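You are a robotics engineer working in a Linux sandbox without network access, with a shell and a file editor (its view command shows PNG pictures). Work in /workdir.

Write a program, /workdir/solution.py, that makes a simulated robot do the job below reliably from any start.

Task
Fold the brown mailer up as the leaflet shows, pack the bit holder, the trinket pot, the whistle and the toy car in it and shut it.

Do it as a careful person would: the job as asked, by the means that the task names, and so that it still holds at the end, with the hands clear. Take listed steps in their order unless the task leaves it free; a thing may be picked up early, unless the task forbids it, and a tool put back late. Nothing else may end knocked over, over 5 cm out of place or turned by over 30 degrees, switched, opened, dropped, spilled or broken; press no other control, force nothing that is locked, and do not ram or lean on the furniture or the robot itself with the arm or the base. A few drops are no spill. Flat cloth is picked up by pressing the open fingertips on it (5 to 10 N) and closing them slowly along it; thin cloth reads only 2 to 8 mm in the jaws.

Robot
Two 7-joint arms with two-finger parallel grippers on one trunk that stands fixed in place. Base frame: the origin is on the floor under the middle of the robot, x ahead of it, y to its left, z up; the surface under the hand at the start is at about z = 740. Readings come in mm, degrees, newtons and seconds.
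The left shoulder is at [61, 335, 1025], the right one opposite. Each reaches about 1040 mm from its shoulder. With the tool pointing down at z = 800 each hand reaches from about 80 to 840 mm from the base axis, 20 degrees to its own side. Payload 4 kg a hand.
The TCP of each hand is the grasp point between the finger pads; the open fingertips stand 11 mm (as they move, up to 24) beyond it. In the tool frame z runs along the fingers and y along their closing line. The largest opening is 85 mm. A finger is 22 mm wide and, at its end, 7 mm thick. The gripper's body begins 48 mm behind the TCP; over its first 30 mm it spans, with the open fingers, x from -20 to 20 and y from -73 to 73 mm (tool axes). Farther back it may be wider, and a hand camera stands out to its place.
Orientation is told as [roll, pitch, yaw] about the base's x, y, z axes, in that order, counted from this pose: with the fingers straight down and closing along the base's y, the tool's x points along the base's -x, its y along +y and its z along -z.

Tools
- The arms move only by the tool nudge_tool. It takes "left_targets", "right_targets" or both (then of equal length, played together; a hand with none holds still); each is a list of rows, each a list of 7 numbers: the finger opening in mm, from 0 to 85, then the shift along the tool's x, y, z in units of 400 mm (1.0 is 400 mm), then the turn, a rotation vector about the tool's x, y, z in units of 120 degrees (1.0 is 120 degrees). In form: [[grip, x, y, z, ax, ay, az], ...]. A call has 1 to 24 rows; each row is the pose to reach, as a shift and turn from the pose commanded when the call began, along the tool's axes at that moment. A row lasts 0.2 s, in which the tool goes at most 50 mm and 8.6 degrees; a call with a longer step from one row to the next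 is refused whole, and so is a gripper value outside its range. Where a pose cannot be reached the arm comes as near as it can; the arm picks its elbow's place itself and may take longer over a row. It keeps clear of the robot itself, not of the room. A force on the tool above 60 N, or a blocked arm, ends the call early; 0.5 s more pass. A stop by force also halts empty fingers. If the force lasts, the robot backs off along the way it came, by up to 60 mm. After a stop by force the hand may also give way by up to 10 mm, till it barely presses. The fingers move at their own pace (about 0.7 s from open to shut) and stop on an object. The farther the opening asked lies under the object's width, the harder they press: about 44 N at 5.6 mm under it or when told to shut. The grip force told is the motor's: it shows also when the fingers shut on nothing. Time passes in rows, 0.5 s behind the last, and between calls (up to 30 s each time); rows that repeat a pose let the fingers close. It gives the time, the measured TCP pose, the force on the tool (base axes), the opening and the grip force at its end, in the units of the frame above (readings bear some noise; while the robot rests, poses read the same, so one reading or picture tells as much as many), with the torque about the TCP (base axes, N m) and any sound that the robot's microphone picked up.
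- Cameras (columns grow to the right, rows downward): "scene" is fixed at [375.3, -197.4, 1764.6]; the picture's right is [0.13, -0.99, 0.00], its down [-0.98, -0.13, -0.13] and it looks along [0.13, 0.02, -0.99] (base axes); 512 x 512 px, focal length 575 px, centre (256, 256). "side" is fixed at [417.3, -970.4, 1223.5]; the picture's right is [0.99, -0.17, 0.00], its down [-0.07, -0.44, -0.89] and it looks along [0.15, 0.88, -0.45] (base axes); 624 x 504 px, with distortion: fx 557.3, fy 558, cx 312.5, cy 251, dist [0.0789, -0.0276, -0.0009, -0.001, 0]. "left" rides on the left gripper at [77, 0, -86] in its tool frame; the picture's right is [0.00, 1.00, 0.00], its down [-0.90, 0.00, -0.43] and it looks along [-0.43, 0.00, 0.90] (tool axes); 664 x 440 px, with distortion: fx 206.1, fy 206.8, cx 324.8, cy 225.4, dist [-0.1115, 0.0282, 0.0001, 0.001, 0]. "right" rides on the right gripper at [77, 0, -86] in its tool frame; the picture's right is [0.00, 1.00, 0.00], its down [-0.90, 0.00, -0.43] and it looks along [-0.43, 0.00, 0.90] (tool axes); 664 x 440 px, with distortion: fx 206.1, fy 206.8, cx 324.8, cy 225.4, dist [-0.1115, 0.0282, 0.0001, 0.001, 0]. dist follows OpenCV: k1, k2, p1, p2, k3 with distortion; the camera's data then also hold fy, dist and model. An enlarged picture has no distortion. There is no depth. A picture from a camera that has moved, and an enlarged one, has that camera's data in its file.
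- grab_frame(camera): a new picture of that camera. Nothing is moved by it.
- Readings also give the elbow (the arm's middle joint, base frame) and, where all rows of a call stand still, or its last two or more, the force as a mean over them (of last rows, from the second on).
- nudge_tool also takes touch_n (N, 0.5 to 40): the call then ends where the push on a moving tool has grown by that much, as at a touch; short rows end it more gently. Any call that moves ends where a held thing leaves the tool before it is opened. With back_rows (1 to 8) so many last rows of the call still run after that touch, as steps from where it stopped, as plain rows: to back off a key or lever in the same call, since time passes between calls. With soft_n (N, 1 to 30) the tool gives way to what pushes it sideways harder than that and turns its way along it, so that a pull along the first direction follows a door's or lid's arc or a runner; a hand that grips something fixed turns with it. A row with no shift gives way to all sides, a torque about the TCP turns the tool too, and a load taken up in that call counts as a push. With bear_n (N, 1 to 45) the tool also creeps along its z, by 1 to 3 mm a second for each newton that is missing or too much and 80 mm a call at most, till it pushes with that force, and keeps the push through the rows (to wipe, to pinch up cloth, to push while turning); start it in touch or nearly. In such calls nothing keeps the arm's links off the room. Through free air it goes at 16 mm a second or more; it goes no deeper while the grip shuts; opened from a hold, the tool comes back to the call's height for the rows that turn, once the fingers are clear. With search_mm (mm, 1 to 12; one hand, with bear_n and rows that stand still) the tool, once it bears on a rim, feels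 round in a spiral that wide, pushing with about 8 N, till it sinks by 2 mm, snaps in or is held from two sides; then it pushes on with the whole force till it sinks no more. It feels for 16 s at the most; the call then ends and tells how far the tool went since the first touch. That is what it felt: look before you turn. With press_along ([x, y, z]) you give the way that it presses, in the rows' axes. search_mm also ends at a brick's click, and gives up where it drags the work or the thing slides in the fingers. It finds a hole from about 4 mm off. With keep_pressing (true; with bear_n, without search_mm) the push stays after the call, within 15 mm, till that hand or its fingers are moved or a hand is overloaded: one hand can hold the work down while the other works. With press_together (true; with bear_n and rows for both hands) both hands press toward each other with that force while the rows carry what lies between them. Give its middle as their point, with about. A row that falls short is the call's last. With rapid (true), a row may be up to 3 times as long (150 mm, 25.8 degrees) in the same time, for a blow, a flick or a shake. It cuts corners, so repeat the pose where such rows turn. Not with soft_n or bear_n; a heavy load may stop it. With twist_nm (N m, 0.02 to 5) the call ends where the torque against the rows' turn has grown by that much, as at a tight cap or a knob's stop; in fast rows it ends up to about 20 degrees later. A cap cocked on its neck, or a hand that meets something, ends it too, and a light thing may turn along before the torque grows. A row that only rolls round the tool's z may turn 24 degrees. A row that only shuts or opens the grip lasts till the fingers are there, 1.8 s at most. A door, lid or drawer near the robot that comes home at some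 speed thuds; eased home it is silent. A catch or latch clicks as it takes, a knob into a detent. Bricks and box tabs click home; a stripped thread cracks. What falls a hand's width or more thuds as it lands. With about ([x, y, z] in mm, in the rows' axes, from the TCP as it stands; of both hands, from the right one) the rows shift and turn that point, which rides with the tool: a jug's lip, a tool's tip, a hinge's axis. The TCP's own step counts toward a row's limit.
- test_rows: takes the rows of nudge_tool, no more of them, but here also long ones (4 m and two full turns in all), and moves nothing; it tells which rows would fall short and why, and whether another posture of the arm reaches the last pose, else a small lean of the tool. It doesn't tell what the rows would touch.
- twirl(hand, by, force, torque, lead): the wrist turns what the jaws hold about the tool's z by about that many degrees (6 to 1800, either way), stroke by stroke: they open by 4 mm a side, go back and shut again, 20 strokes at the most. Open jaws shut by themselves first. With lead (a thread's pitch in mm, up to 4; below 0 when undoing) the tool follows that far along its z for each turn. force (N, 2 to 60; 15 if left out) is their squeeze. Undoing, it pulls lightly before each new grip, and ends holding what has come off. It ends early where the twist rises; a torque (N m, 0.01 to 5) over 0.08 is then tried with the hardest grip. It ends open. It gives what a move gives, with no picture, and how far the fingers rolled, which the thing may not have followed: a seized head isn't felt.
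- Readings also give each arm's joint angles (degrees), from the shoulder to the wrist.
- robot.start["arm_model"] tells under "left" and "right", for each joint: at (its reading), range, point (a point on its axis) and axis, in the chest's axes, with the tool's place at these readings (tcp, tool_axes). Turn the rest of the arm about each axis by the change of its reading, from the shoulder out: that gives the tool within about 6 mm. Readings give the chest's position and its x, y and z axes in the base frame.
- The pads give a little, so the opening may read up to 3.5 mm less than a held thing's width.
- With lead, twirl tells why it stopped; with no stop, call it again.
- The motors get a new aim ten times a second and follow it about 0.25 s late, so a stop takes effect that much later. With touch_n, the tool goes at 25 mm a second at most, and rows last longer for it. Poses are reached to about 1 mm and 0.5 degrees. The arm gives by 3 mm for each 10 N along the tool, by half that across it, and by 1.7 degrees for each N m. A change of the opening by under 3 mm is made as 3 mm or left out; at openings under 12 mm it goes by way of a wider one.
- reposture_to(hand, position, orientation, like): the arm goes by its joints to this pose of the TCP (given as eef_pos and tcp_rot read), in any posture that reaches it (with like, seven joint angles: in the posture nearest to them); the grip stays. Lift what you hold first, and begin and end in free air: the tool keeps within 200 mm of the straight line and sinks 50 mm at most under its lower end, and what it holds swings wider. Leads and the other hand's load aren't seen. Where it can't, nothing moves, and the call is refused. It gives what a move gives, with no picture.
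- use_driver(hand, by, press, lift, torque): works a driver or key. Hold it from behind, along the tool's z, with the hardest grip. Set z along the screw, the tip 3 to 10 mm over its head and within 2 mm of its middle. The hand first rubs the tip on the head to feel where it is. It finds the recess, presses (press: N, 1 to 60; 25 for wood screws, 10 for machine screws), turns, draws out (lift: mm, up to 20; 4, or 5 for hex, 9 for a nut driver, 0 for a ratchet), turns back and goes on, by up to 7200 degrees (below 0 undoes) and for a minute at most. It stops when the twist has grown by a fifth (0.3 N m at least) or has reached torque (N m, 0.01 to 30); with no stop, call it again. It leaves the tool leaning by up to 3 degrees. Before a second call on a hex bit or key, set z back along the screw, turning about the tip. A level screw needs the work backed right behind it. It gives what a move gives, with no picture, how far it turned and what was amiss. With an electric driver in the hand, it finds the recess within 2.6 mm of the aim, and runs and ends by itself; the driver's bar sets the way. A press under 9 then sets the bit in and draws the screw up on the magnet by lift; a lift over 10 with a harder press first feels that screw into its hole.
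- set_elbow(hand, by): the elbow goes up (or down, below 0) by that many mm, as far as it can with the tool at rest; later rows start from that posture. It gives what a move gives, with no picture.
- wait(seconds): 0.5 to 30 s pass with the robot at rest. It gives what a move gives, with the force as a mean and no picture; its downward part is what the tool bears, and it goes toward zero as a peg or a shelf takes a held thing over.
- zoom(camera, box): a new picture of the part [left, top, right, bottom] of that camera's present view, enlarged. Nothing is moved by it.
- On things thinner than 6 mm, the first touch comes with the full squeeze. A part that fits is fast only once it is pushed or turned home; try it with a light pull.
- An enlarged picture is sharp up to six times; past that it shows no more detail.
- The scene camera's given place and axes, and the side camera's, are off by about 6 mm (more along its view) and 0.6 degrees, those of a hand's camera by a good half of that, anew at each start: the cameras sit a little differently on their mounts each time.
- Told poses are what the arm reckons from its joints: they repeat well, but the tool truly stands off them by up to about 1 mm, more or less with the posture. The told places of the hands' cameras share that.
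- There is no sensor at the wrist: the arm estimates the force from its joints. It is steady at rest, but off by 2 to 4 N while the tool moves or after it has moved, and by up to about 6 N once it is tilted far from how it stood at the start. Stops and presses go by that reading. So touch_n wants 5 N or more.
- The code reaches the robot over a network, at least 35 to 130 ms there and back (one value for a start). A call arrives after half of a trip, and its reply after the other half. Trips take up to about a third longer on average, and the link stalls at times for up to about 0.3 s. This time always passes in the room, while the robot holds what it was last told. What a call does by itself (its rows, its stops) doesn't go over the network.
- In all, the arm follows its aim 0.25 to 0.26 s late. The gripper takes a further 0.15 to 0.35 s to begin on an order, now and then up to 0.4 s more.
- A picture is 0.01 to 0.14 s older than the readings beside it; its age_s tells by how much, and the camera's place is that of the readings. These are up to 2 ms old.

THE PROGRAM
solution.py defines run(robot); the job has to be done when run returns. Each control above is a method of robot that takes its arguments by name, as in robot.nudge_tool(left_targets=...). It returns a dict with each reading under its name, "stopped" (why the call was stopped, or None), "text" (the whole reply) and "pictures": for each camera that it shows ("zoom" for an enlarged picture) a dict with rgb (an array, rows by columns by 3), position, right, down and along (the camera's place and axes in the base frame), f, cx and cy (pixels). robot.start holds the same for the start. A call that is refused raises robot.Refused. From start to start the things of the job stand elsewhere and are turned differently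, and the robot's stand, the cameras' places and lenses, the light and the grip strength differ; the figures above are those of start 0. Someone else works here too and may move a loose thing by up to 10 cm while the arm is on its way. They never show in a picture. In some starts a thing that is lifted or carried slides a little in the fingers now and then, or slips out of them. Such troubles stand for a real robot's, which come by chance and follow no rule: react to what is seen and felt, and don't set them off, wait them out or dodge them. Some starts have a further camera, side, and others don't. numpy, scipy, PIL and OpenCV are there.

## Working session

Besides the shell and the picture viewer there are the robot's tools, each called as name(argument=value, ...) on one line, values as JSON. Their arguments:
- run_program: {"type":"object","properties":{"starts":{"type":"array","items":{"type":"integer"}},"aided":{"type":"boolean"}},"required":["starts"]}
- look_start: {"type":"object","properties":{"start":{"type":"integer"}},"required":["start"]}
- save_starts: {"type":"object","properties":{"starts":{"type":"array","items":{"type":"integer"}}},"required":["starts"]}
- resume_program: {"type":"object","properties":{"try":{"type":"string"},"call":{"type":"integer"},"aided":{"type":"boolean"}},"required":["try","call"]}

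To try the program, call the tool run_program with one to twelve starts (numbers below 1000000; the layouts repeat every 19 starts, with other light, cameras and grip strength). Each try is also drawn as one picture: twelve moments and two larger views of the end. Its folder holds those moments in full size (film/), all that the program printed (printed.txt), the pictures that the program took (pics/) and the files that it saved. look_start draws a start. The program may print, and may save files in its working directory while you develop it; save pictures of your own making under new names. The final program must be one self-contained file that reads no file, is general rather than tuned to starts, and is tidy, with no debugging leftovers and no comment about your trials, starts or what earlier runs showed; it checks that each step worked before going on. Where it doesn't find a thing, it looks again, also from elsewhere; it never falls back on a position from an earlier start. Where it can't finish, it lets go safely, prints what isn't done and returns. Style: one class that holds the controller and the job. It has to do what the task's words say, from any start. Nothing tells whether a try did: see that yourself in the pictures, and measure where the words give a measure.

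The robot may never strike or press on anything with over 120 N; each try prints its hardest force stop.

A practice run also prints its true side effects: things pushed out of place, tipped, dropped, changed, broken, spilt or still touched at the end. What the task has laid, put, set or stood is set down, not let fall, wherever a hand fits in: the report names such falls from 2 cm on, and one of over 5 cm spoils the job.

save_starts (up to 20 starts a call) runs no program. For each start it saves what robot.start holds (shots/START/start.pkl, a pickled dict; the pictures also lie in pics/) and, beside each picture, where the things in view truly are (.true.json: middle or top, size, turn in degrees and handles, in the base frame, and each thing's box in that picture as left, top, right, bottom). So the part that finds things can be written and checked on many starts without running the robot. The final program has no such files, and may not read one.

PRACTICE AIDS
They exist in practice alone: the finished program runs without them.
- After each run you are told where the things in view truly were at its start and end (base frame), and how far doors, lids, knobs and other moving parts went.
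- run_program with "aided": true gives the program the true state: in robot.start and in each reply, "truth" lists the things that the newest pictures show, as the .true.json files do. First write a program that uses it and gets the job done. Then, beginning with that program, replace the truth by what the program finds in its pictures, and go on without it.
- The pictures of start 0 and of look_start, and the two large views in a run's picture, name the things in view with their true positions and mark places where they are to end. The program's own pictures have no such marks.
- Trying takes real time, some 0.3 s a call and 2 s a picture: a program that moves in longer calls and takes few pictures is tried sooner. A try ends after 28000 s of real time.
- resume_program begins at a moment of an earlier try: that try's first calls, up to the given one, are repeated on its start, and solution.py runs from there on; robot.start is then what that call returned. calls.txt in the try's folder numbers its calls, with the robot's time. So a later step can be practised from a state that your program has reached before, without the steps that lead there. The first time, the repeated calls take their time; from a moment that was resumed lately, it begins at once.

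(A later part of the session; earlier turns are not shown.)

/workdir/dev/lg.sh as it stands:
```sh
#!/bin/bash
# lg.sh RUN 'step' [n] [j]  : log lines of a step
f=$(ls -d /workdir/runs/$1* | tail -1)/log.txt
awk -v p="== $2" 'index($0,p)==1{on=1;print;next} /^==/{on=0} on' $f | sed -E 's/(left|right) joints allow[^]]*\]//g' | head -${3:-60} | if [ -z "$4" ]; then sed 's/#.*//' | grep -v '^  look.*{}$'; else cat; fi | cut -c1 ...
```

run_program(starts=[27,19,2,6], aided=true)

```text
start 27: the program ran to its end; ended at 725 s after 437 calls; force stops 0; side effects: none; picture: runs/072_start27/film.png
truly, at the start (base frame, mm): brown mailer middle [390.0, -221.0, 741.0], turned -113.0 degrees; bit holder middle [332.0, 157.0, 753.0], turned -85.0 degrees; brown mailer inside top [393.0, -223.0, 743.0], turned -113.0 degrees; trinket pot middle [431.0, 147.0, 753.0], turned -78.0 degrees; whistle middle [379.0, 181.0, 752.0], turned -93.0 degrees; toy car middle [490.0, 174.0, 754.0], turned -82.0 degrees; order tray middle [405.0, 166.0, 746.0], turned -88.0 degrees; brown mailer back wall middle [473.0, -256.0, 741.0], turned to -0.0 degrees (shut 90.0, open 0.0); brown mailer lid middle [555.0, -291.0, 741.0], turned to -0.0 degrees (shut 90.0, open 0.0); brown mailer left back ear middle [519.0, -143.0, 741.0], turned to 0.0 degrees (shut 90.0, open 0.0); brown mailer left lid wing middle [598.0, -191.0, 741.0], turned to 0.0 degrees (shut 90.0, open 0.0); brown mailer right back ear middle [425.0, -369.0, 741.0], turned to 0.0 degrees (shut 90.0, open 0.0); brown mailer right lid wing middle [514.0, -391.0, 741.0], turned to 0.0 degrees (shut 90.0, open 0.0); brown mailer left outer wall middle [439.0, -104.0, 741.0], turned to 0.0 degrees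 (shut 90.0, open 0.0); brown mailer right outer wall middle [340.0, -339.0, 741.0], turned to 0.0 degrees (shut 90.0, open 0.0); brown mailer tuck flap middle [634.0, -324.0, 741.0], turned to -0.0 degrees (shut 90.0, open 0.0)
truly, at the end (base frame, mm): brown mailer middle [473.0, -203.0, 741.0], turned -88.0 degrees; bit holder middle [332.0, 157.0, 753.0], turned -85.0 degrees; brown mailer inside top [477.0, -203.0, 743.0], turned -88.0 degrees; trinket pot middle [431.0, 147.0, 753.0], turned -78.0 degrees; whistle middle [379.0, 181.0, 752.0], turned -93.0 degrees; toy car middle [490.0, 174.0, 754.0], turned -82.0 degrees; brown mailer left inner wall middle [467.0, -47.0, 790.0], turned to 5.4 degrees (shut 90.0, open 0.0); brown mailer right inner wall middle [480.0, -385.0, 775.0], turned to 31.2 degrees (shut 90.0, open 0.0); brown mailer right lid wing middle [580.0, -307.0, 853.0], turned to 4.4 degrees (shut 90.0, open 0.0); brown mailer left lid wing middle [572.0, -90.0, 852.0], turned to 0.1 degrees (shut 90.0, open 0.0); brown mailer left wall top middle [467.0, -48.0, 758.0], turned to 70.7 degrees (shut 90.0, open 0.0); brown mailer right wall top middle [480.0, -361.0, 754.0], turned to 0.9 degrees (shut 90.0, open 0.0); brown mailer left front ear middle [424.0, -96.0, 774.0], turned to 59.9 degrees (shut 90.0, open 0.0); brown mailer right front ear middle [436.0, -307.0, 774.0], turned to 74.0 degrees (shut 90.0, open 0.0); brown mailer right back ear middle [520.0, -305.0, 774.0], turned to 70.8 degrees (shut 90.0, open 0.0); brown mailer left back ear middle [512.0, -95.0, 774.0], turned to 66.3 degrees (shut 90.0, open 0.0)
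truly, parts that move: brown mailer back wall turns from 90 (shut) to 0 (open) degrees: -0 at the start, -0 to 139.7 on the way, 90.5 at the end; brown mailer lid turns from 90 (shut) to 0 (open) degrees: -0 at the start, -34.8 to 5.1 on the way, -15.4 at the end; brown mailer left back ear turns from 90 (shut) to 0 (open) degrees: 0 at the start, -10.3 to 129.1 on the way, 66.3 at the end; brown mailer left lid wing turns from 90 (shut) to 0 (open) degrees: 0 at the start, 0 to 0.1 on the way, 0.1 at the end; brown mailer right back ear turns from 90 (shut) to 0 (open) degrees: 0 at the start, -10.3 to 128.2 on the way, 70.8 at the end; brown mailer right lid wing turns from 90 (shut) to 0 (open) degrees: 0 at the start, -9.3 to 74.6 on the way, 4.4 at the end; brown mailer left outer wall turns from 90 (shut) to 0 (open) degrees: 0 at the start, 0 to 95.9 on the way, 0.9 at the end; brown mailer right outer wall turns from 90 (shut) to 0 (open) degrees: 0 at the start, 0 to 96 on the way, 12.1 at the end
FAILED sliding the mailer into free room calls 89 102
FAILED folding the front wall calls 116 143
FAILED folding the front wall calls 143 169
FAILED locking the left inner wall calls 299 335
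FAILED locking the left inner wall calls 335 371
FAILED locking the left inner wall calls 371 406
FAILED locking the left inner wall calls 406 437
Not done: locking the left inner wall; locking the right inner wall; folding the left wing; folding the right wing; folding the tuck flap; packing the four things; shutting the lid
elbow 60 at 312 calls 437

start 19: the program ran to its end; ended at 1019 s after 638 calls; force stops 0; side effects: none; picture: runs/072_start19/film.png
truly, at the start (base frame, mm): brown mailer middle [473.0, -188.0, 741.0], turned 143.0 degrees; bit holder middle [431.0, 65.0, 753.0], turned -87.0 degrees; brown mailer inside top [471.0, -192.0, 743.0], turned 143.0 degrees; trinket pot middle [530.0, 50.0, 753.0], turned -80.0 degrees; whistle middle [479.0, 87.0, 752.0], turned -95.0 degrees; toy car middle [590.0, 75.0, 754.0], turned -84.0 degrees; order tray middle [505.0, 70.0, 746.0], turned -90.0 degrees; brown mailer back wall middle [418.0, -261.0, 741.0], turned to -0.0 degrees (shut 90.0, open 0.0); brown mailer right outer wall middle [371.0, -111.0, 741.0], turned to 0.0 degrees (shut 90.0, open 0.0); brown mailer right back ear middle [322.0, -186.0, 741.0], turned to 0.0 degrees (shut 90.0, open 0.0); brown mailer right wall top middle [346.0, -92.0, 741.0], turned to 0.0 degrees (shut 90.0, open 0.0); brown mailer front wall middle [528.0, -116.0, 741.0], turned to 0.0 degrees (shut 90.0, open 0.0); brown mailer right front ear middle [429.0, -43.0, 741.0], turned to -0.0 degrees (shut 90.0, open 0.0); brown mailer right inner wall middle [320.0, -73.0, 741.0], turned to 0.0 degrees (shut 90.0, open 0.0); brown mailer lid middle [365.0, -332.0, 741.0], turned to 0.0 degrees (shut 90.0, open 0.0); brown mailer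 right lid wing middle [278.0, -267.0, 741.0], turned to 0.0 degrees (shut 90.0, open 0.0)
truly, at the end (base frame, mm): brown mailer middle [485.0, -180.0, 741.0], turned -95.0 degrees; bit holder middle [488.0, -128.0, 752.0], turned -95.0 degrees; brown mailer inside top [489.0, -180.0, 743.0], turned -95.0 degrees; trinket pot middle [515.0, -183.0, 752.0], turned 143.0 degrees; whistle middle [469.0, -177.0, 760.0], turned -170.0 degrees; toy car middle [480.0, -230.0, 753.0], turned -96.0 degrees; brown mailer left wall top middle [493.0, -85.0, 800.0], turned to 85.3 degrees (shut 90.0, open 0.0); brown mailer right wall top middle [477.0, -275.0, 800.0], turned to 84.4 degrees (shut 90.0, open 0.0); order tray middle [505.0, 70.0, 746.0], turned -90.0 degrees; brown mailer left outer wall middle [493.0, -82.0, 771.0], turned to 89.5 degrees (shut 90.0, open 0.0); brown mailer right outer wall middle [477.0, -278.0, 771.0], turned to 89.5 degrees (shut 90.0, open 0.0); brown mailer left lid wing middle [492.0, -94.0, 776.0], turned to 90.4 degrees (shut 90.0, open 0.0); brown mailer left inner wall middle [492.0, -89.0, 772.0], turned to 93.9 degrees (shut 90.0, open 0.0); brown mailer left front ear middle [458.0, -82.0, 770.0], turned to 89.5 degrees (shut 90.0, open 0.0); brown mailer right front ear middle [442.0, -272.0, 770.0], turned to 89.5 degrees (shut 90.0, open 0.0); brown mailer right lid wing middle [478.0, -266.0, 776.0], turned to 91.7 degrees (shut 90.0, open 0.0)
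truly, parts that move: brown mailer back wall turns from 90 (shut) to 0 (open) degrees: -0 at the start, -0 to 138.6 on the way, 91 at the end; brown mailer right outer wall turns from 90 (shut) to 0 (open) degrees: 0 at the start, 0 to 97.6 on the way, 89.5 at the end; brown mailer right back ear turns from 90 (shut) to 0 (open) degrees: 0 at the start, -8.1 to 133 on the way, 89.5 at the end; brown mailer right wall top turns from 90 (shut) to 0 (open) degrees: 0 at the start, 0 to 98.3 on the way, 84.4 at the end; brown mailer front wall turns from 90 (shut) to 0 (open) degrees: 0 at the start, 0 to 134 on the way, 89.3 at the end; brown mailer right front ear turns from 90 (shut) to 0 (open) degrees: -0 at the start, -0 to 131.6 on the way, 89.5 at the end; brown mailer right inner wall turns from 90 (shut) to 0 (open) degrees: 0 at the start, -16.1 to 108.9 on the way, 94.9 at the end; brown mailer lid turns from 90 (shut) to 0 (open) degrees: 0 at the start, -67.7 to 91.2 on the way, 91.2 at the end
FAILED folding the front wall calls 125 157
A move was cut short: the inner wall is caught in the jaws
  (call 354 )
FAILED locking the right inner wall calls 337 363
FAILED shutting the lid calls 552 578
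FAILED shutting the lid calls 578 598
FAILED shutting the lid calls 598 618
FAILED shutting the lid calls 618 638
Not done: shutting the lid
elbow 133 at 308 calls 638

start 2: the program ran to its end; ended at 616 s after 377 calls; force stops 2, the hardest at 64 N; side effects: none; picture: runs/072_start2/film.png
truly, at the start (base frame, mm): brown mailer middle [446.0, -197.0, 741.0], turned -78.0 degrees; bit holder middle [435.0, 137.0, 753.0], turned -90.0 degrees; brown mailer inside top [450.0, -196.0, 743.0], turned -78.0 degrees; trinket pot middle [533.0, 116.0, 753.0], turned -83.0 degrees; whistle middle [485.0, 155.0, 752.0], turned -98.0 degrees; toy car middle [595.0, 138.0, 754.0], turned -87.0 degrees; order tray middle [510.0, 137.0, 746.0], turned -93.0 degrees; brown mailer back wall middle [535.0, -178.0, 741.0], turned to -0.0 degrees (shut 90.0, open 0.0); brown mailer right back ear middle [559.0, -298.0, 741.0], turned to 0.0 degrees (shut 90.0, open 0.0); brown mailer right outer wall middle [473.0, -321.0, 741.0], turned to 0.0 degrees (shut 90.0, open 0.0); brown mailer lid middle [622.0, -159.0, 741.0], turned to -0.0 degrees (shut 90.0, open 0.0); brown mailer right wall top middle [480.0, -353.0, 741.0], turned to 0.0 degrees (shut 90.0, open 0.0); brown mailer front wall middle [358.0, -216.0, 741.0], turned to 0.0 degrees (shut 90.0, open 0.0); brown mailer left back ear middle [508.0, -59.0, 741.0], turned to 0.0 degrees (shut 90.0, open 0.0); brown mailer right lid wing middle [646.0, -265.0, 741.0], turned to 0.0 degrees (shut 90.0, open 0.0); brown mailer left outer wall middle [420.0, -72.0, 741.0], turned to 0.0 degrees (shut 90.0, open 0.0)
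truly, at the end (base frame, mm): brown mailer middle [514.0, -152.0, 741.0], turned -92.0 degrees; bit holder middle [435.0, 137.0, 753.0], turned -90.0 degrees; brown mailer inside top [518.0, -152.0, 743.0], turned -92.0 degrees; trinket pot middle [533.0, 116.0, 753.0], turned -83.0 degrees; whistle middle [485.0, 155.0, 752.0], turned -98.0 degrees; toy car middle [595.0, 138.0, 754.0], turned -87.0 degrees; brown mailer right inner wall middle [508.0, -278.0, 805.0], turned to 7.5 degrees (shut 90.0, open 0.0); brown mailer right lid wing middle [576.0, -249.0, 864.0], turned to 70.2 degrees (shut 90.0, open 0.0); brown mailer left lid wing middle [603.0, -47.0, 857.0], turned to 0.1 degrees (shut 90.0, open 0.0); brown mailer right wall top middle [507.0, -295.0, 779.0], turned to 81.0 degrees (shut 90.0, open 0.0); brown mailer left wall top middle [518.0, -57.0, 800.0], turned to 84.5 degrees (shut 90.0, open 0.0); brown mailer left outer wall middle [518.0, -53.0, 771.0], turned to 89.5 degrees (shut 90.0, open 0.0); brown mailer right outer wall middle [508.0, -274.0, 759.0], turned to 35.8 degrees (shut 90.0, open 0.0); brown mailer left front ear middle [483.0, -55.0, 769.0], turned to 89.5 degrees (shut 90.0, open 0.0); brown mailer left inner wall middle [517.0, -61.0, 772.0], turned to 94.7 degrees (shut 90.0, open 0.0); brown mailer right front ear middle [475.0, -248.0, 769.0], turned to 84.7 degrees (shut 90.0, open 0.0)
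truly, parts that move: brown mailer back wall turns from 90 (shut) to 0 (open) degrees: -0 at the start, -0 to 140 on the way, 89.4 at the end; brown mailer right back ear turns from 90 (shut) to 0 (open) degrees: 0 at the start, -11.1 to 142.5 on the way, 82.7 at the end; brown mailer right outer wall turns from 90 (shut) to 0 (open) degrees: 0 at the start, 0 to 96.9 on the way, 35.8 at the end; brown mailer lid turns from 90 (shut) to 0 (open) degrees: -0 at the start, -35.7 to 3.3 on the way, -18.7 at the end; brown mailer right wall top turns from 90 (shut) to 0 (open) degrees: 0 at the start, -0.1 to 115.8 on the way, 81 at the end; brown mailer front wall turns from 90 (shut) to 0 (open) degrees: 0 at the start, 0 to 130 on the way, 89.4 at the end; brown mailer left back ear turns from 90 (shut) to 0 (open) degrees: 0 at the start, -11.1 to 130 on the way, 89.5 at the end; brown mailer right lid wing turns from 90 (shut) to 0 (open) degrees: 0 at the start, -10.7 to 116.7 on the way, 70.2 at the end
A move was cut short: the inner wall is caught in the jaws
  (call 301 )
FAILED locking the right inner wall calls 284 309
FAILED locking the right inner wall calls 309 337
A move was cut short: stopped in row 11 (right hand): the force on the tool passed its limit at 62 N (the readings are from after the stop); the commanded pose is now the measured one
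  (call 350 )
FAILED locking the right inner wall calls 337 357
A move was cut short: stopped in row 11 (right hand): the force on the tool passed its limit at 64 N (the readings are from after the stop); the commanded pose is now the measured one
  (call 370 )
FAILED locking the right inner wall calls 357 377
Not done: locking the right inner wall; folding the left wing; folding the right wing; folding the tuck flap; packing the four things; shutting the lid
elbow 94 at 255 calls 377

start 6: the program crashed; ended at 96 s after 77 calls; force stops 0; side effects: none; picture: runs/072_start6/film.png
truly, at the start (base frame, mm): brown mailer middle [388.0, -100.0, 741.0], turned -89.0 degrees; bit holder middle [373.0, 219.0, 753.0], turned -91.0 degrees; brown mailer inside top [392.0, -100.0, 743.0], turned -89.0 degrees; trinket pot middle [471.0, 197.0, 753.0], turned -84.0 degrees; whistle middle [423.0, 237.0, 752.0], turned -99.0 degrees; toy car middle [532.0, 217.0, 754.0], turned -88.0 degrees; brown mailer lid middle [567.0, -97.0, 741.0], turned to -0.0 degrees (shut 90.0, open 0.0); brown mailer back wall middle [478.0, -99.0, 741.0], turned to -0.0 degrees (shut 90.0, open 0.0); brown mailer right lid wing middle [570.0, -206.0, 741.0], turned to 0.0 degrees (shut 90.0, open 0.0); brown mailer right back ear middle [479.0, -221.0, 741.0], turned to 0.0 degrees (shut 90.0, open 0.0); brown mailer tuck flap middle [652.0, -96.0, 741.0], turned to -0.0 degrees (shut 90.0, open 0.0); order tray middle [447.0, 219.0, 746.0], turned -94.0 degrees; brown mailer left lid wing middle [567.0, 11.0, 741.0], turned to 0.0 degrees (shut 90.0, open 0.0); brown mailer right outer wall middle [389.0, -228.0, 741.0], turned to 0.0 degrees (shut 90.0, open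 0.0); brown mailer left back ear middle [475.0, 23.0, 741.0], turned to 0.0 degrees (shut 90.0, open 0.0); brown mailer right wall top middle [390.0, -260.0, 741.0], turned to 0.0 degrees (shut 90.0, open 0.0)
truly, at the end (base frame, mm): brown mailer middle [388.0, -100.0, 741.0], turned -89.0 degrees; bit holder middle [373.0, 219.0, 753.0], turned -91.0 degrees; brown mailer inside top [392.0, -100.0, 743.0], turned -89.0 degrees; trinket pot middle [471.0, 197.0, 753.0], turned -84.0 degrees; whistle middle [423.0, 237.0, 752.0], turned -99.0 degrees; toy car middle [532.0, 217.0, 754.0], turned -88.0 degrees; brown mailer right inner wall middle [390.0, -292.0, 741.0], turned to 0.0 degrees (shut 90.0, open 0.0); brown mailer left inner wall middle [385.0, 92.0, 741.0], turned to 0.0 degrees (shut 90.0, open 0.0); brown mailer right wall top middle [390.0, -260.0, 741.0], turned to 0.0 degrees (shut 90.0, open 0.0); brown mailer left wall top middle [385.0, 60.0, 741.0], turned to 0.0 degrees (shut 90.0, open 0.0); brown mailer right outer wall middle [389.0, -228.0, 741.0], turned to 0.0 degrees (shut 90.0, open 0.0); brown mailer left outer wall middle [386.0, 27.0, 741.0], turned to 0.0 degrees (shut 90.0, open 0.0); brown mailer right back ear middle [479.0, -221.0, 741.0], turned to 0.0 degrees (shut 90.0, open 0.0); brown mailer left back ear middle [475.0, 23.0, 741.0], turned to 0.0 degrees (shut 90.0, open 0.0); order tray middle [447.0, 219.0, 746.0], turned -94.0 degrees; mailing box lid middle [385.0, -483.0, 810.0], turned to -0.0 degrees (shut 0.0, open 120.0)
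truly, parts that move: brown mailer lid turns from 90 (shut) to 0 (open) degrees: -0 at the start, -0 to -0 on the way, -0 at the end; brown mailer back wall turns from 90 (shut) to 0 (open) degrees: -0 at the start, -0 to -0 on the way, -0 at the end; brown mailer right lid wing turns from 90 (shut) to 0 (open) degrees: 0 at the start, 0 to 0 on the way, 0 at the end; brown mailer right back ear turns from 90 (shut) to 0 (open) degrees: 0 at the start, 0 to 0 on the way, 0 at the end; brown mailer tuck flap turns from 90 (shut) to 0 (open) degrees: -0 at the start, -0 to -0 on the way, -0 at the end; brown mailer left lid wing turns from 90 (shut) to 0 (open) degrees: 0 at the start, 0 to 0 on the way, 0 at the end; brown mailer right outer wall turns from 90 (shut) to 0 (open) degrees: 0 at the start, 0 to 0 on the way, 0 at the end; brown mailer left back ear turns from 90 (shut) to 0 (open) degrees: 0 at the start, 0 to 0 on the way, 0 at the end
Trouble in finding the blank, the tray and the leaflet: the mailer is not seen clearly
  (call 21 )
Trouble in finding the blank, the tray and the leaflet: the mailer is not seen clearly
  (call 42 )
Trouble in finding the blank, the tray and the leaflet: the mailer is not seen clearly
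  (call 56 )
Trouble in finding the blank, the tray and the leaflet: the mailer is not seen clearly
  (call 77 )
Traceback (most recent call last):
  File "solution.py", line 1304, in run
    try: MAIN(s)
         ~~~~^^^
  File "solution.py", line 1308, in MAIN
    def MAIN(s): s.work()
                 ~~~~~~^^
  File "solution.py", line 1214, in work
    if not self.accomplish(what, step):
           ~~~~~~~~~~~~~~~^^^^^^^^^^^^
  File "solution.py", line 1300, in accomplish
    ok = super().accomplish(what, step); s.log('  survey', s.state()['mount'], s.card_tint, s.tray.mean(0).round(), s.leaflet[[0, -1]].round().tolist()); return ok
                                                                                            ^^^^^^^^^^^
AttributeError: 'NoneType' object has no attribute 'mean'
```

```bash
cd /workdir; grep -h look runs/072_start6/log.txt | head -8 | cut -c1-150; for r in 27 19 2; do grep -E "look|survey" runs/072_start$r/log.txt | head -4 | cut -c1-330; done; python3 dev/looks.py 072_start6 4 400 1 2 3
```

```text
  look 1 q [0.35, 0.36] [383.5, -97.4, -88.7] err [-2.7, -4.5, 0.3] {} 1.6s
  look 2 q [0.32, 0.33] [388.6, -99.6, -88.9] err [-0.4, 0.6, 0.1] {} 2.1s
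[16] 26 overlook L(-203.0,42.1,164.7|-0,0,-0|0) R(197.7,33.8,164.9|-0,0,1|0)  # [11, 20, -7, 110, -23, 45, 88] [-45, 25, -44, 110, -3, 52, 96] [202, 3
  look 3 q [0.31, 0.31] [388.6, -99.6, -88.9] err [-0.4, 0.6, 0.1] {} 1.6s
  look 4 q [0.36, 0.35] [383.8, -99.0, -88.6] err [-1.1, -4.1, 0.4] {} 1.5s
  look 5 q [0.33, 0.33] [388.9, -99.9, -89.0] err [-0.1, 0.9, -0.0] {} 2.0s
[37] 49 overlook L(-201.7,40.6,165.1|-0,-0,0|0) R(198.7,33.3,164.1|-1,-0,1|0)  # [39, 21, 29, 110, -38, 53, 102] [-30, 21, -22, 110, -14, 53, 107] [18
  look 6 q [0.31, 0.32] [388.9, -99.9, -89.0] err [-0.1, 0.9, -0.0] {} 1.9s
[3] 10 survey L(-24.8,430.1,300.0|-2,-1,0|0) R(325.3,429.8,300.1|1,0,1|0)  # [73, 26, 62, 82, -33, 83, 80] [-31, 10, -27, 93, -5, 77, 95] [124, 148, 1398]
  look 1 q [0.58] [391.7, -221.2, -113.1] err [-0.5, 1.6, -0.1] {} 0.4s
[8] 18 survey L(-68.6,-112.5,190.0|-0,-1,1|0) R(170.2,-10.8,190.4|-2,2,-0|0)  # [95, 34, 47, 88, -18, 62, -46] [-38, -7, -22, 132, -7, 45, 20] [46, 90, 1371]
  look 2 q [0.38, 0.35] [388.8, -217.5, -113.3] err [-2.7, -2.4, -0.3] {} 2.3s
[3] 10 survey L(-25.6,430.2,300.1|1,-0,-1|0) R(325.0,430.2,300.1|-0,0,0|0)  # [73, 26, 62, 82, -33, 83, 80] [-30, 11, -26, 93, -5, 77, 95] [123, 149, 1399]
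  look 1 q [0.33, 0.32] [471.1, -194.2, 142.5] err [-2.3, 6.0, -0.5] {} 2.1s
[10] 18 survey L(181.6,34.1,190.4|1,1,0|0) R(24.4,240.2,190.4|-1,-0,1|0)  # [96, 33, 47, 89, -17, 61, -47] [-42, -9, -25, 133, -9, 45, 23] [41, 96, 1374]
  look 2 q [0.55] [472.4, -190.1, 142.5] err [-0.8, 2.1, -0.5] {} 0.9s
[3] 10 survey L(-25.4,430.0,300.1|1,-1,0|0) R(325.1,429.9,300.4|1,0,-0|0)  # [73, 26, 62, 82, -33, 83, 80] [-31, 11, -27, 93, -5, 77, 95] [125, 147, 1398]
  look 1 q [0.42, 0.42] [446.2, -201.0, -78.0] err [4.0, -0.7, 0.0] {} 1.4s
[10] 18 survey L(-153.4,-41.0,190.4|1,-1,1|0) R(99.5,-96.0,189.5|1,-1,1|0)  # [87, 31, 48, 92, -19, 59, -36] [-22, 1, -24, 125, 0, 43, -2] [76, 106, 1381]
  look 2 q [0.36, 0.36] [441.1, -198.6, -78.2] err [0.6, -5.1, -0.2] {} 1.9s
```

View /workdir/pics/m.png

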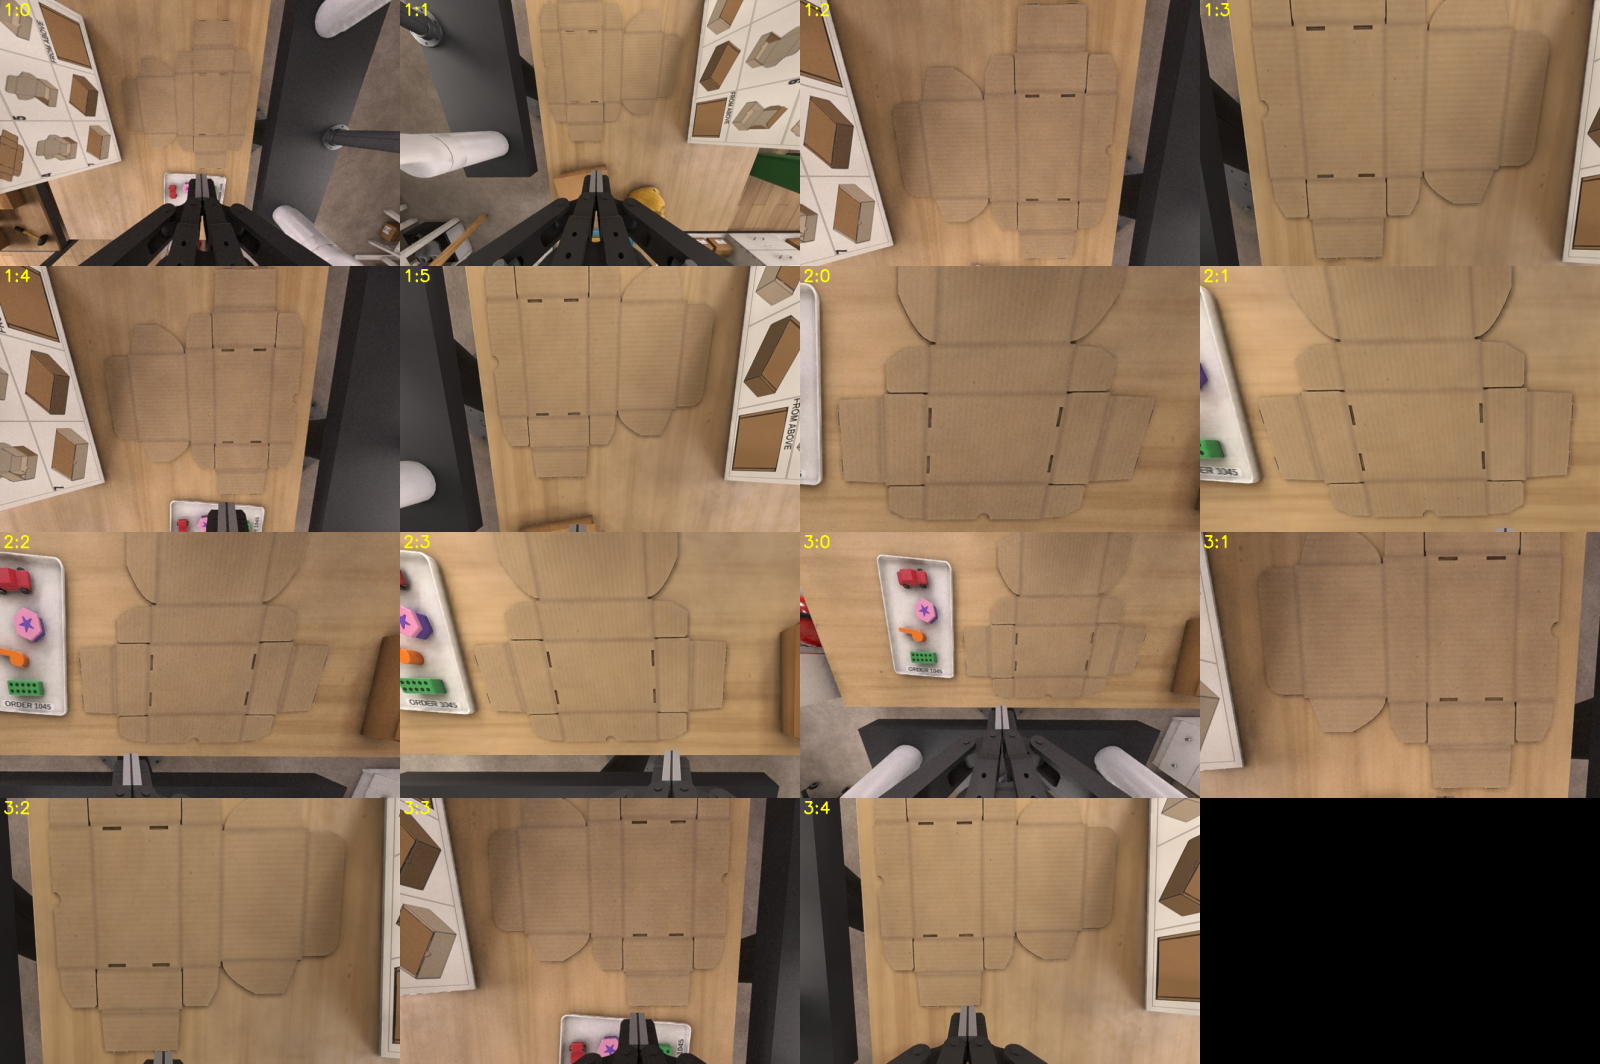

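```bash
cd /workdir; for r in 27 19 2; do echo "--- $r"; grep -E "^  look|^  survey|^==" runs/072_start$r/log.txt | sed -E 's/ [0-9.]+s$//; s/\{\}//; s/, /,/g; s/^  look//; s/err//' | cut -c1-200 | awk '/^==/{print;next}{print}' | head -$([ $r = 27 ] && echo 62 || echo 6); done
```

```text
--- 27
== finding the blank,the tray and the leaflet call 0
 1 q [0.58] [391.7,-221.2,-113.1]  [-0.5,1.6,-0.1] 
 2 q [0.38,0.35] [388.8,-217.5,-113.3]  [-2.7,-2.4,-0.3] 
 3 q [0.49] [392.6,-220.9,-113.1]  [-1.1,2.3,-0.1] 
  survey {'left': [4.65,-0.06,-2.79,-1.09,-0.04,-2.49],'right': [-2.16,-1.32,3.36,-1.01,-0.7,-1.79]} {'left': np.complex64(0.18492222-0.27731943j),'right': np.complex64(0.18012619-0.24475718j)} [406. 
== laying the blank square call 17
 4 q [0.68] [388.8,-221.2,-112.8]  [0.6,-1.0,0.2] 
 5 q [0.68] [365.9,-177.0,-92.4]  [-0.0,-0.1,-0.4] 
 6 q [0.7] [365.2,-176.9,-92.4]  [-0.0,-0.8,-0.4] 
 7 q [0.65] [358.2,-170.7,-90.7]  [-0.3,-0.8,0.3] 
== folding the back wall call 37
 8 q [0.58] [358.2,-170.8,-90.6]  [-0.2,-0.8,0.4] 
 9 q [0.62] [358.8,-171.2,-90.6]  [0.2,-0.2,0.4] 
 10 q [0.68] [356.9,-169.7,-90.4]  [-0.2,-1.1,-0.4] {RW=37,front=0,back=0,lid=0}
 11 q [0.64] [356.6,-170.0,-90.4]  [-0.0,-1.4,-0.4] 
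 12 q [0.63] [357.0,-169.6,-90.5]  [-0.4,-1.0,-0.5] 
 13 q [0.77] [355.4,-167.6,-90.6]  [-0.4,-0.6,0.4] {back=77,lid=-15,RW=3/4,front=-1}
== sliding the mailer into free room call 89
 14 q [0.74] [355.6,-167.5,-90.6]  [-0.5,-0.4,0.4] 
 15 q [0.77] [355.8,-167.3,-90.7]  [-0.7,-0.2,0.3] 
 16 q [0.75] [457.4,-181.5,-91.6]  [-0.4,-1.6,0.4] 
 17 q [0.76] [457.3,-181.7,-91.7]  [-0.3,-1.7,0.3] 
 18 q [0.77] [457.4,-181.3,-91.7]  [-0.7,-1.6,0.3] 
 19 q [0.79] [472.6,-183.0,-92.1]  [0.1,-1.4,-0.1] 
== folding the front wall call 116
 20 q [0.76] [472.4,-183.4,-92.1]  [0.5,-1.6,-0.1] 
 21 q [0.72] [473.5,-184.2,-92.1]  [0.3,-1.5,-0.1] 
 22 q [0.85] [472.6,-180.0,-90.6]  [0.1,-1.4,0.4] {front=9,back=72,lid=-19}
 23 q [0.8] [472.7,-180.2,-90.6]  [0.2,-1.3,0.4] 
 24 q [0.76] [473.2,-180.4,-90.5]  [0.4,-0.8,0.5] 
 25 q [0.86] [474.3,-176.8,-88.3]  [-0.2,-0.7,-0.3] {front=34,back=72,lid=-21}
 26 q [0.79] [474.0,-176.9,-88.3]  [-0.1,-1.0,-0.3] 
 27 q [0.73] [475.2,-178.1,-88.3]  [0.1,-0.9,-0.3] 
 28 q [0.74] [472.9,-176.1,-88.1]  [0.1,-1.1,-0.1] {front=79,back=73,lid=-22}
== folding the right ears call 190
 29 q [0.69] [473.0,-176.2,-88.2]  [0.1,-1.0,-0.2] 
 30 q [0.68] [473.3,-176.2,-88.2]  [0.2,-0.7,-0.2] 
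 31 q [0.73] [471.7,-173.7,-88.2]  [-0.3,-1.3,-0.2] {RFE=77/75,RBE=76/74,front=77,back=76,lid=-17}
== folding the left ears call 213
 32 q [0.71] [471.7,-173.9,-88.1]  [-0.1,-1.3,-0.1] 
 33 q [0.71] [471.6,-173.8,-88.2]  [-0.3,-1.4,-0.2] 
 34 q [0.73] [471.7,-174.1,-88.1]  [0.1,-0.3,-0.1] {LFE=76/75,LBE=77/75,front=77,back=76,lid=-17}
== raising the left outer wall call 236
 35 q [0.71] [471.6,-173.9,-88.1]  [-0.1,-0.4,-0.1] 
 36 q [0.69] [471.6,-174.3,-88.1]  [0.3,-0.4,-0.1] 
 37 q [0.7] [471.1,-175.5,-88.2]  [0.5,-0.9,-0.2] {LO=53/52,LT=2/1,LI=30/32,front=73,back=71,lid=-15}
== sliding the mailer into free room call 261
 38 q [0.67] [471.0,-175.4,-88.2]  [0.4,-1.0,-0.2] 
 39 q [0.7] [471.1,-175.0,-88.3]  [-0.0,-0.9,-0.3] 
 40 q [0.66] [472.8,-139.6,-89.1]  [-0.4,-0.2,-0.1] 
== raising the right outer wall call 274
 41 q [0.65] [472.6,-140.1,-89.0]  [0.1,-0.4,0.0] 
 42 q [0.7] [472.5,-139.8,-89.0]  [-0.2,-0.5,0.0] 
 43 q [0.71] [471.2,-137.4,-89.1]  [0.4,-0.8,-0.1] {RO=55/51,RT=2/1,RI=26/32,front=73,back=70,lid=-16}
== locking the left inner wall call 299
 44 q [0.69] [471.1,-137.3,-89.2]  [0.3,-0.9,-0.2] 
 45 q [0.54] [471.6,-137.0,-89.2]  [-0.0,-0.4,-0.2] 
 46 q [0.73] [471.9,-136.5,-88.4]  [0.5,-0.1,-0.4] {LO=51,LT=58,LI=47,front=92/92,back=91/90,lid=-17/-16}
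 47 q [0.82] [471.9,-136.2,-88.3]  [0.2,-1.1,-0.3] {LO=52/52,LT=45/42,LI=61/65,front=79,back=78,RO=18,lid=-17}
 48 q [0.79] [471.7,-136.4,-88.3]  [0.3,-1.3,-0.3] 
 49 q [0.58] [471.8,-136.6,-88.4]  [0.6,-1.2,-0.4] 
 50 q [0.12,0.46] [470.4,-199.7,-87.9]  [-4.3,-0.5,0.1] {LO=50,LT=28,LI=16,front=79/78,back=88/74,lid=-17/-16}
--- 19
== finding the blank,the tray and the leaflet call 0
 1 q [0.33,0.32] [471.1,-194.2,142.5]  [-2.3,6.0,-0.5] 
 2 q [0.55] [472.4,-190.1,142.5]  [-0.8,2.1,-0.5] 
 3 q [0.34,0.33] [472.6,-188.4,142.6]  [0.1,0.6,-0.4] 
  survey {'left': [1.56,1.57,0.86,2.48,-1.6,-1.13],'right': [0.23,-4.98,-2.58,-0.59,1.51,-0.06]} {'left': np.complex64(0.13157654-0.23361492j),'right': np.complex64(0.17327166-0.27159595j)} [505.  69.
== laying the blank square call 19
--- 2
== finding the blank,the tray and the leaflet call 0
 1 q [0.42,0.42] [446.2,-201.0,-78.0]  [4.0,-0.7,0.0] 
 2 q [0.36,0.36] [441.1,-198.6,-78.2]  [0.6,-5.1,-0.2] 
 3 q [0.39,0.38] [447.4,-201.6,-78.2]  [4.8,0.4,-0.2] 
  survey {'left': [1.48,1.64,6.96,1.03,-1.42,0.52],'right': [-1.89,-5.44,-0.54,-0.5,-0.2,-0.66]} {'left': np.complex64(0.14477444-0.23071003j),'right': np.complex64(0.17121601-0.25217533j)} [512. 138.
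== laying the blank square call 21
```

```bash
cd /workdir; dev/lg.sh 072_start27 'folding the front wall' 58 | grep -v "look\|hold\|retire" | cut -c1-150; echo; dev/lg.sh 072_start19 'folding the front wall' 60 | grep -v "look\|hold\|retire" | cut -c1-150
```

```text
== folding the front wall call 116
[126] 183 pry R(30.0,-130.7,109.5|1,1,0|0)  
[127] 184 pry R(30.2,-133.8,7.9|-1,1,-0|0)  
[128] 186 pry R(30.9,-121.8,0.0|1,-16,4|0) box=(476,-184,-92,0) 
[129] 188 pry R(31.9,-106.6,34.5|1,-11,3|0) front=36 box=(479,-184,-91,0) 
[130] 190 pry R(29.7,-88.9,46.5|-1,1,-0|0) front=14 
[131] 191 pry R(29.4,-133.7,41.1|-1,0,0|0)  
[132] 192 fold_front_wall R(44.5,-133.3,7.4|-0,1,-0|0)  
[133] 195 push_over R(43.7,-37.6,35.6|-1,-0,1|0)  
[134] 202 fold_front_wall L(-15.5,17.7,8.6|-2,-1,38|0) R(44.4,-36.9,35.6|-1,-0,1|0)  
[135] 205 push_over R(44.2,-97.6,37.7|1,1,2|0)  
[136] 206 fold_front_wall R(84.1,-108.0,108.3|-1,-0,-0|0)  
[141] 214 reposture L(-201.0,-14.3,165.3|-2,-1,-0|0)  
FAILED folding the front wall
[153] 229 pry R(29.3,-133.4,109.3|0,2,1|0)  
[154] 231 pry R(29.9,-132.5,8.0|-0,-0,2|0)  
[155] 233 pry R(33.1,-124.7,0.2|1,-20,7|0) front=13 box=(479,-180,-89,0) 
[156] 235 pry R(32.4,-102.4,34.0|2,-7,0|0) front=54 box=(480,-179,-88,0) 
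[157] 236 pry R(30.6,-92.8,45.5|0,-5,1|0) front=63 
[158] 237 pry R(30.5,-133.6,41.5|-1,2,0|0) front=28 
[159] 238 fold_front_wall R(45.2,-134.0,8.5|-0,0,1|0)  
[160] 242 push_over R(44.9,-37.4,35.1|-1,-2,2|0) front=29 
[161] 248 fold_front_wall L(-16.3,17.8,8.4|-3,-0,37|0) R(44.9,-37.7,35.2|-1,-2,2|0)  
[162] 251 push_over R(45.2,-97.9,38.6|-0,1,1|0)  
[163] 252 fold_front_wall R(85.3,-107.9,108.9|-1,-0,-2|0)  
FAILED folding the front wall
[179] 271 fold_front_wall R(44.3,-135.0,110.3|0,0,2|0)  

== folding the front wall call 125
[135] 193 pry R(29.5,-131.4,110.1|-1,1,-0|0)  
[136] 194 pry R(30.0,-133.4,7.0|-1,-0,1|0)  
[137] 196 pry R(31.1,-121.8,0.1|1,-14,3|0) box=(482,-272,-93,0) 
[138] 199 pry R(29.5,-98.9,35.0|1,-1,-1|0) front=4 box=(485,-272,-92,0) 
[139] 200 pry R(29.8,-146.9,130.1|-2,2,0|0)  
[142] 203 pry R(29.6,-133.4,7.7|0,1,0|0)  
[143] 205 pry R(32.0,-118.4,0.0|2,-12,3|0) front=2 box=(490,-272,-91,0) 
[144] 207 pry R(31.8,-104.4,34.8|2,-11,3|0) front=40 
[145] 208 pry R(30.9,-92.6,46.2|1,-6,-1|0) front=58 
[146] 209 pry R(30.6,-133.7,40.6|-1,3,-1|0) front=25 
[147] 210 fold_front_wall R(44.7,-134.1,8.3|-1,-2,2|0)  
[148] 213 push_over R(45.1,-37.4,34.9|0,0,1|0) front=26 
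[149] 220 fold_front_wall L(-16.1,17.7,8.5|-0,3,37|0) R(45.1,-37.6,35.2|0,0,1|0)  
[150] 223 push_over R(45.1,-98.1,38.5|-0,2,2|0)  
[151] 224 fold_front_wall R(84.1,-108.1,109.3|-1,-0,-0|0)  
FAILED folding the front wall
[167] 243 fold_front_wall R(45.6,-134.3,109.3|-2,1,-1|0)  
[168] 244 fold_front_wall R(45.3,-134.4,7.5|2,1,0|0)  
[169] 248 push_over R(45.2,-39.7,34.3|-2,-7,4|0) front=134 box=(486,-271,-91,0) 
[170] 254 fold_front_wall L(-13.9,14.9,8.4|-2,-2,37|0) R(45.3,-39.7,34.4|-2,-6,3|0)  
[171] 257 push_over R(45.5,-97.7,37.3|-1,-1,1|0) front=78 
[172] 258 fold_front_wall R(85.6,-108.6,107.5|-0,0,-0|0)  
```

```bash
cd /workdir; dev/lg.sh 072_start27 'locking the left' 30 | cut -c1-190; echo; dev/lg.sh 072_start2 'locking the left' 30 | grep -v "hold_w\|retire"| cut -c1-190;  dev/lg.sh 072_start2 'locking the right' 22 | cut -c1-190
```

```text
== locking the left inner wall call 299
[300] 485 hold_walls_upright R(105.6,-0.8,134.3|-0,1,2|85) RBE=74 
  look 44 q [0.69] [471.1, -137.3, -89.2] err [0.3, -0.9, -0.2] {} 0.9s
[303] 488 hold_walls_upright R(104.0,-0.1,68.3|0,1,1|85)  
[304] 489 hold_walls_upright R(104.6,-0.0,61.7|1,1,3|85) back=69 front=72 
[305] 490 hold_walls_upright R(103.8,0.3,59.7|0,1,5|71) back=75 front=79 RFE=76 RO=47 
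[306] 492 hold_walls_upright R(103.3,-0.1,57.4|-0,2,5|59) back=81 front=84 RBE=75 RFE=78 RO=36 
[307] 493 hold_walls_upright R(103.3,0.3,56.0|-0,-0,11|56) back=82 front=86 RO=29 
[308] 494 hold_walls_upright R(103.1,0.7,53.9|-0,-0,14|57) back=85 front=89 RO=16 
[309] 495 hold_walls_upright R(103.5,0.5,52.4|-0,-0,12|58) back=88 front=91 RFE=77 RO=4 
  look 45 q [0.54] [471.6, -137.0, -89.2] err [-0.0, -0.4, -0.2] {} 1.1s
[312] 498 crease_ridge L(-214.4,-3.7,50.3|-1,-0,1|0) front=92 LO=44 RO=0 
[313] 502 crease_ridge L(-92.3,-3.7,63.0|-10,-8,28|0) LBE=90 LFE=90 LO=90 LT=66 LI=31 RO=1 
[314] 505 crease_ridge L(-92.4,-3.7,62.9|-10,-8,28|0) R(104.3,-1.1,51.9|-0,-1,11|58) LT=67 LI=30 RO=2 
[315] 507 crease_ridge L(-170.0,-3.6,79.8|-0,-0,1|0) LO=52 LT=36 LI=32 RO=0 
[316] 511 roll_in L(-179.9,-4.4,77.3|-2,0,1|60)  
[317] 514 roll_in L(-84.2,-4.4,55.7|-1,0,4|61) LO=90 LT=56 LI=49 RO=2 
[318] 515 roll_in L(-84.2,-4.3,53.8|-0,-0,4|48) LBE=89 LO=88 LT=59 LI=53 RO=3 
[319] 519 roll_in L(-85.5,-4.6,12.0|-1,-2,4|32) LBE=90 LO=89 LT=75 LI=83 RO=4 
[320] 523 roll_in L(-93.6,-4.1,12.6|1,-1,3|21) LT=68 LI=104 box=(473,-137,-89,0) 
[321] 525 roll_in L(-94.7,-4.7,11.5|-0,-0,1|9) LO=90 LT=69 LI=111 
[322] 528 roll_in L(-94.6,-2.9,4.6|-3,-4,19|9)  
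[323] 529 roll_in L(-94.9,-3.8,5.7|0,1,2|9) RBE=74 
[324] 531 roll_in L(-94.7,-4.4,7.7|-0,-1,2|40) LO=89 LT=64 LI=99 
[325] 532 roll_in L(-96.4,-4.2,30.4|2,-0,0|85) LBE=89 LFE=89 LO=83 LT=51 LI=81 RO=3 
[326] 534 roll_in L(-117.0,-4.3,110.4|1,-0,1|85) LO=52 LT=42 LI=65 RO=0 box=(472,-136,-89,0) 
[327] 535 retire L(-117.6,-4.2,144.8|-1,-1,-0|85)  
[328] 538 retire L(-199.7,-14.2,165.8|-1,0,0|0) back=90 box=(472,-136,-88,0) 
  look 46 q [0.73] [471.9, -136.5, -88.4] err [0.5, -0.1, -0.4] {LO=51, LT=58, LI=47, front=92/92, back=91/90, lid=-17/-16} 2.8s
[331] 542 retire R(104.7,-2.4,118.3|1,-0,1|55) front=78 RBE=73 RFE=75 RO=12 box=(473,-136,-88,0) stopped in row 3 (right hand): the held thing left the tool; the commanded pose is now the me

== locking the left inner wall call 299
  look 44 q [0.69] [471.1, -137.3, -89.2] err [0.3, -0.9, -0.2] {} 0.9s
  look 45 q [0.54] [471.6, -137.0, -89.2] err [-0.0, -0.4, -0.2] {} 1.1s
[312] 498 crease_ridge L(-214.4,-3.7,50.3|-1,-0,1|0) front=92 LO=44 RO=0 
[313] 502 crease_ridge L(-92.3,-3.7,63.0|-10,-8,28|0) LBE=90 LFE=90 LO=90 LT=66 LI=31 RO=1 
[314] 505 crease_ridge L(-92.4,-3.7,62.9|-10,-8,28|0) R(104.3,-1.1,51.9|-0,-1,11|58) LT=67 LI=30 RO=2 
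[315] 507 crease_ridge L(-170.0,-3.6,79.8|-0,-0,1|0) LO=52 LT=36 LI=32 RO=0 
[316] 511 roll_in L(-179.9,-4.4,77.3|-2,0,1|60)  
[317] 514 roll_in L(-84.2,-4.4,55.7|-1,0,4|61) LO=90 LT=56 LI=49 RO=2 
[318] 515 roll_in L(-84.2,-4.3,53.8|-0,-0,4|48) LBE=89 LO=88 LT=59 LI=53 RO=3 
[319] 519 roll_in L(-85.5,-4.6,12.0|-1,-2,4|32) LBE=90 LO=89 LT=75 LI=83 RO=4 
[320] 523 roll_in L(-93.6,-4.1,12.6|1,-1,3|21) LT=68 LI=104 box=(473,-137,-89,0) 
[321] 525 roll_in L(-94.7,-4.7,11.5|-0,-0,1|9) LO=90 LT=69 LI=111 
[322] 528 roll_in L(-94.6,-2.9,4.6|-3,-4,19|9)  
[323] 529 roll_in L(-94.9,-3.8,5.7|0,1,2|9) RBE=74 
[324] 531 roll_in L(-94.7,-4.4,7.7|-0,-1,2|40) LO=89 LT=64 LI=99 
[325] 532 roll_in L(-96.4,-4.2,30.4|2,-0,0|85) LBE=89 LFE=89 LO=83 LT=51 LI=81 RO=3 
[326] 534 roll_in L(-117.0,-4.3,110.4|1,-0,1|85) LO=52 LT=42 LI=65 RO=0 box=(472,-136,-89,0) 
  look 46 q [0.73] [471.9, -136.5, -88.4] err [0.5, -0.1, -0.4] {LO=51, LT=58, LI=47, front=92/92, back=91/90, lid=-17/-16} 2.8s
```

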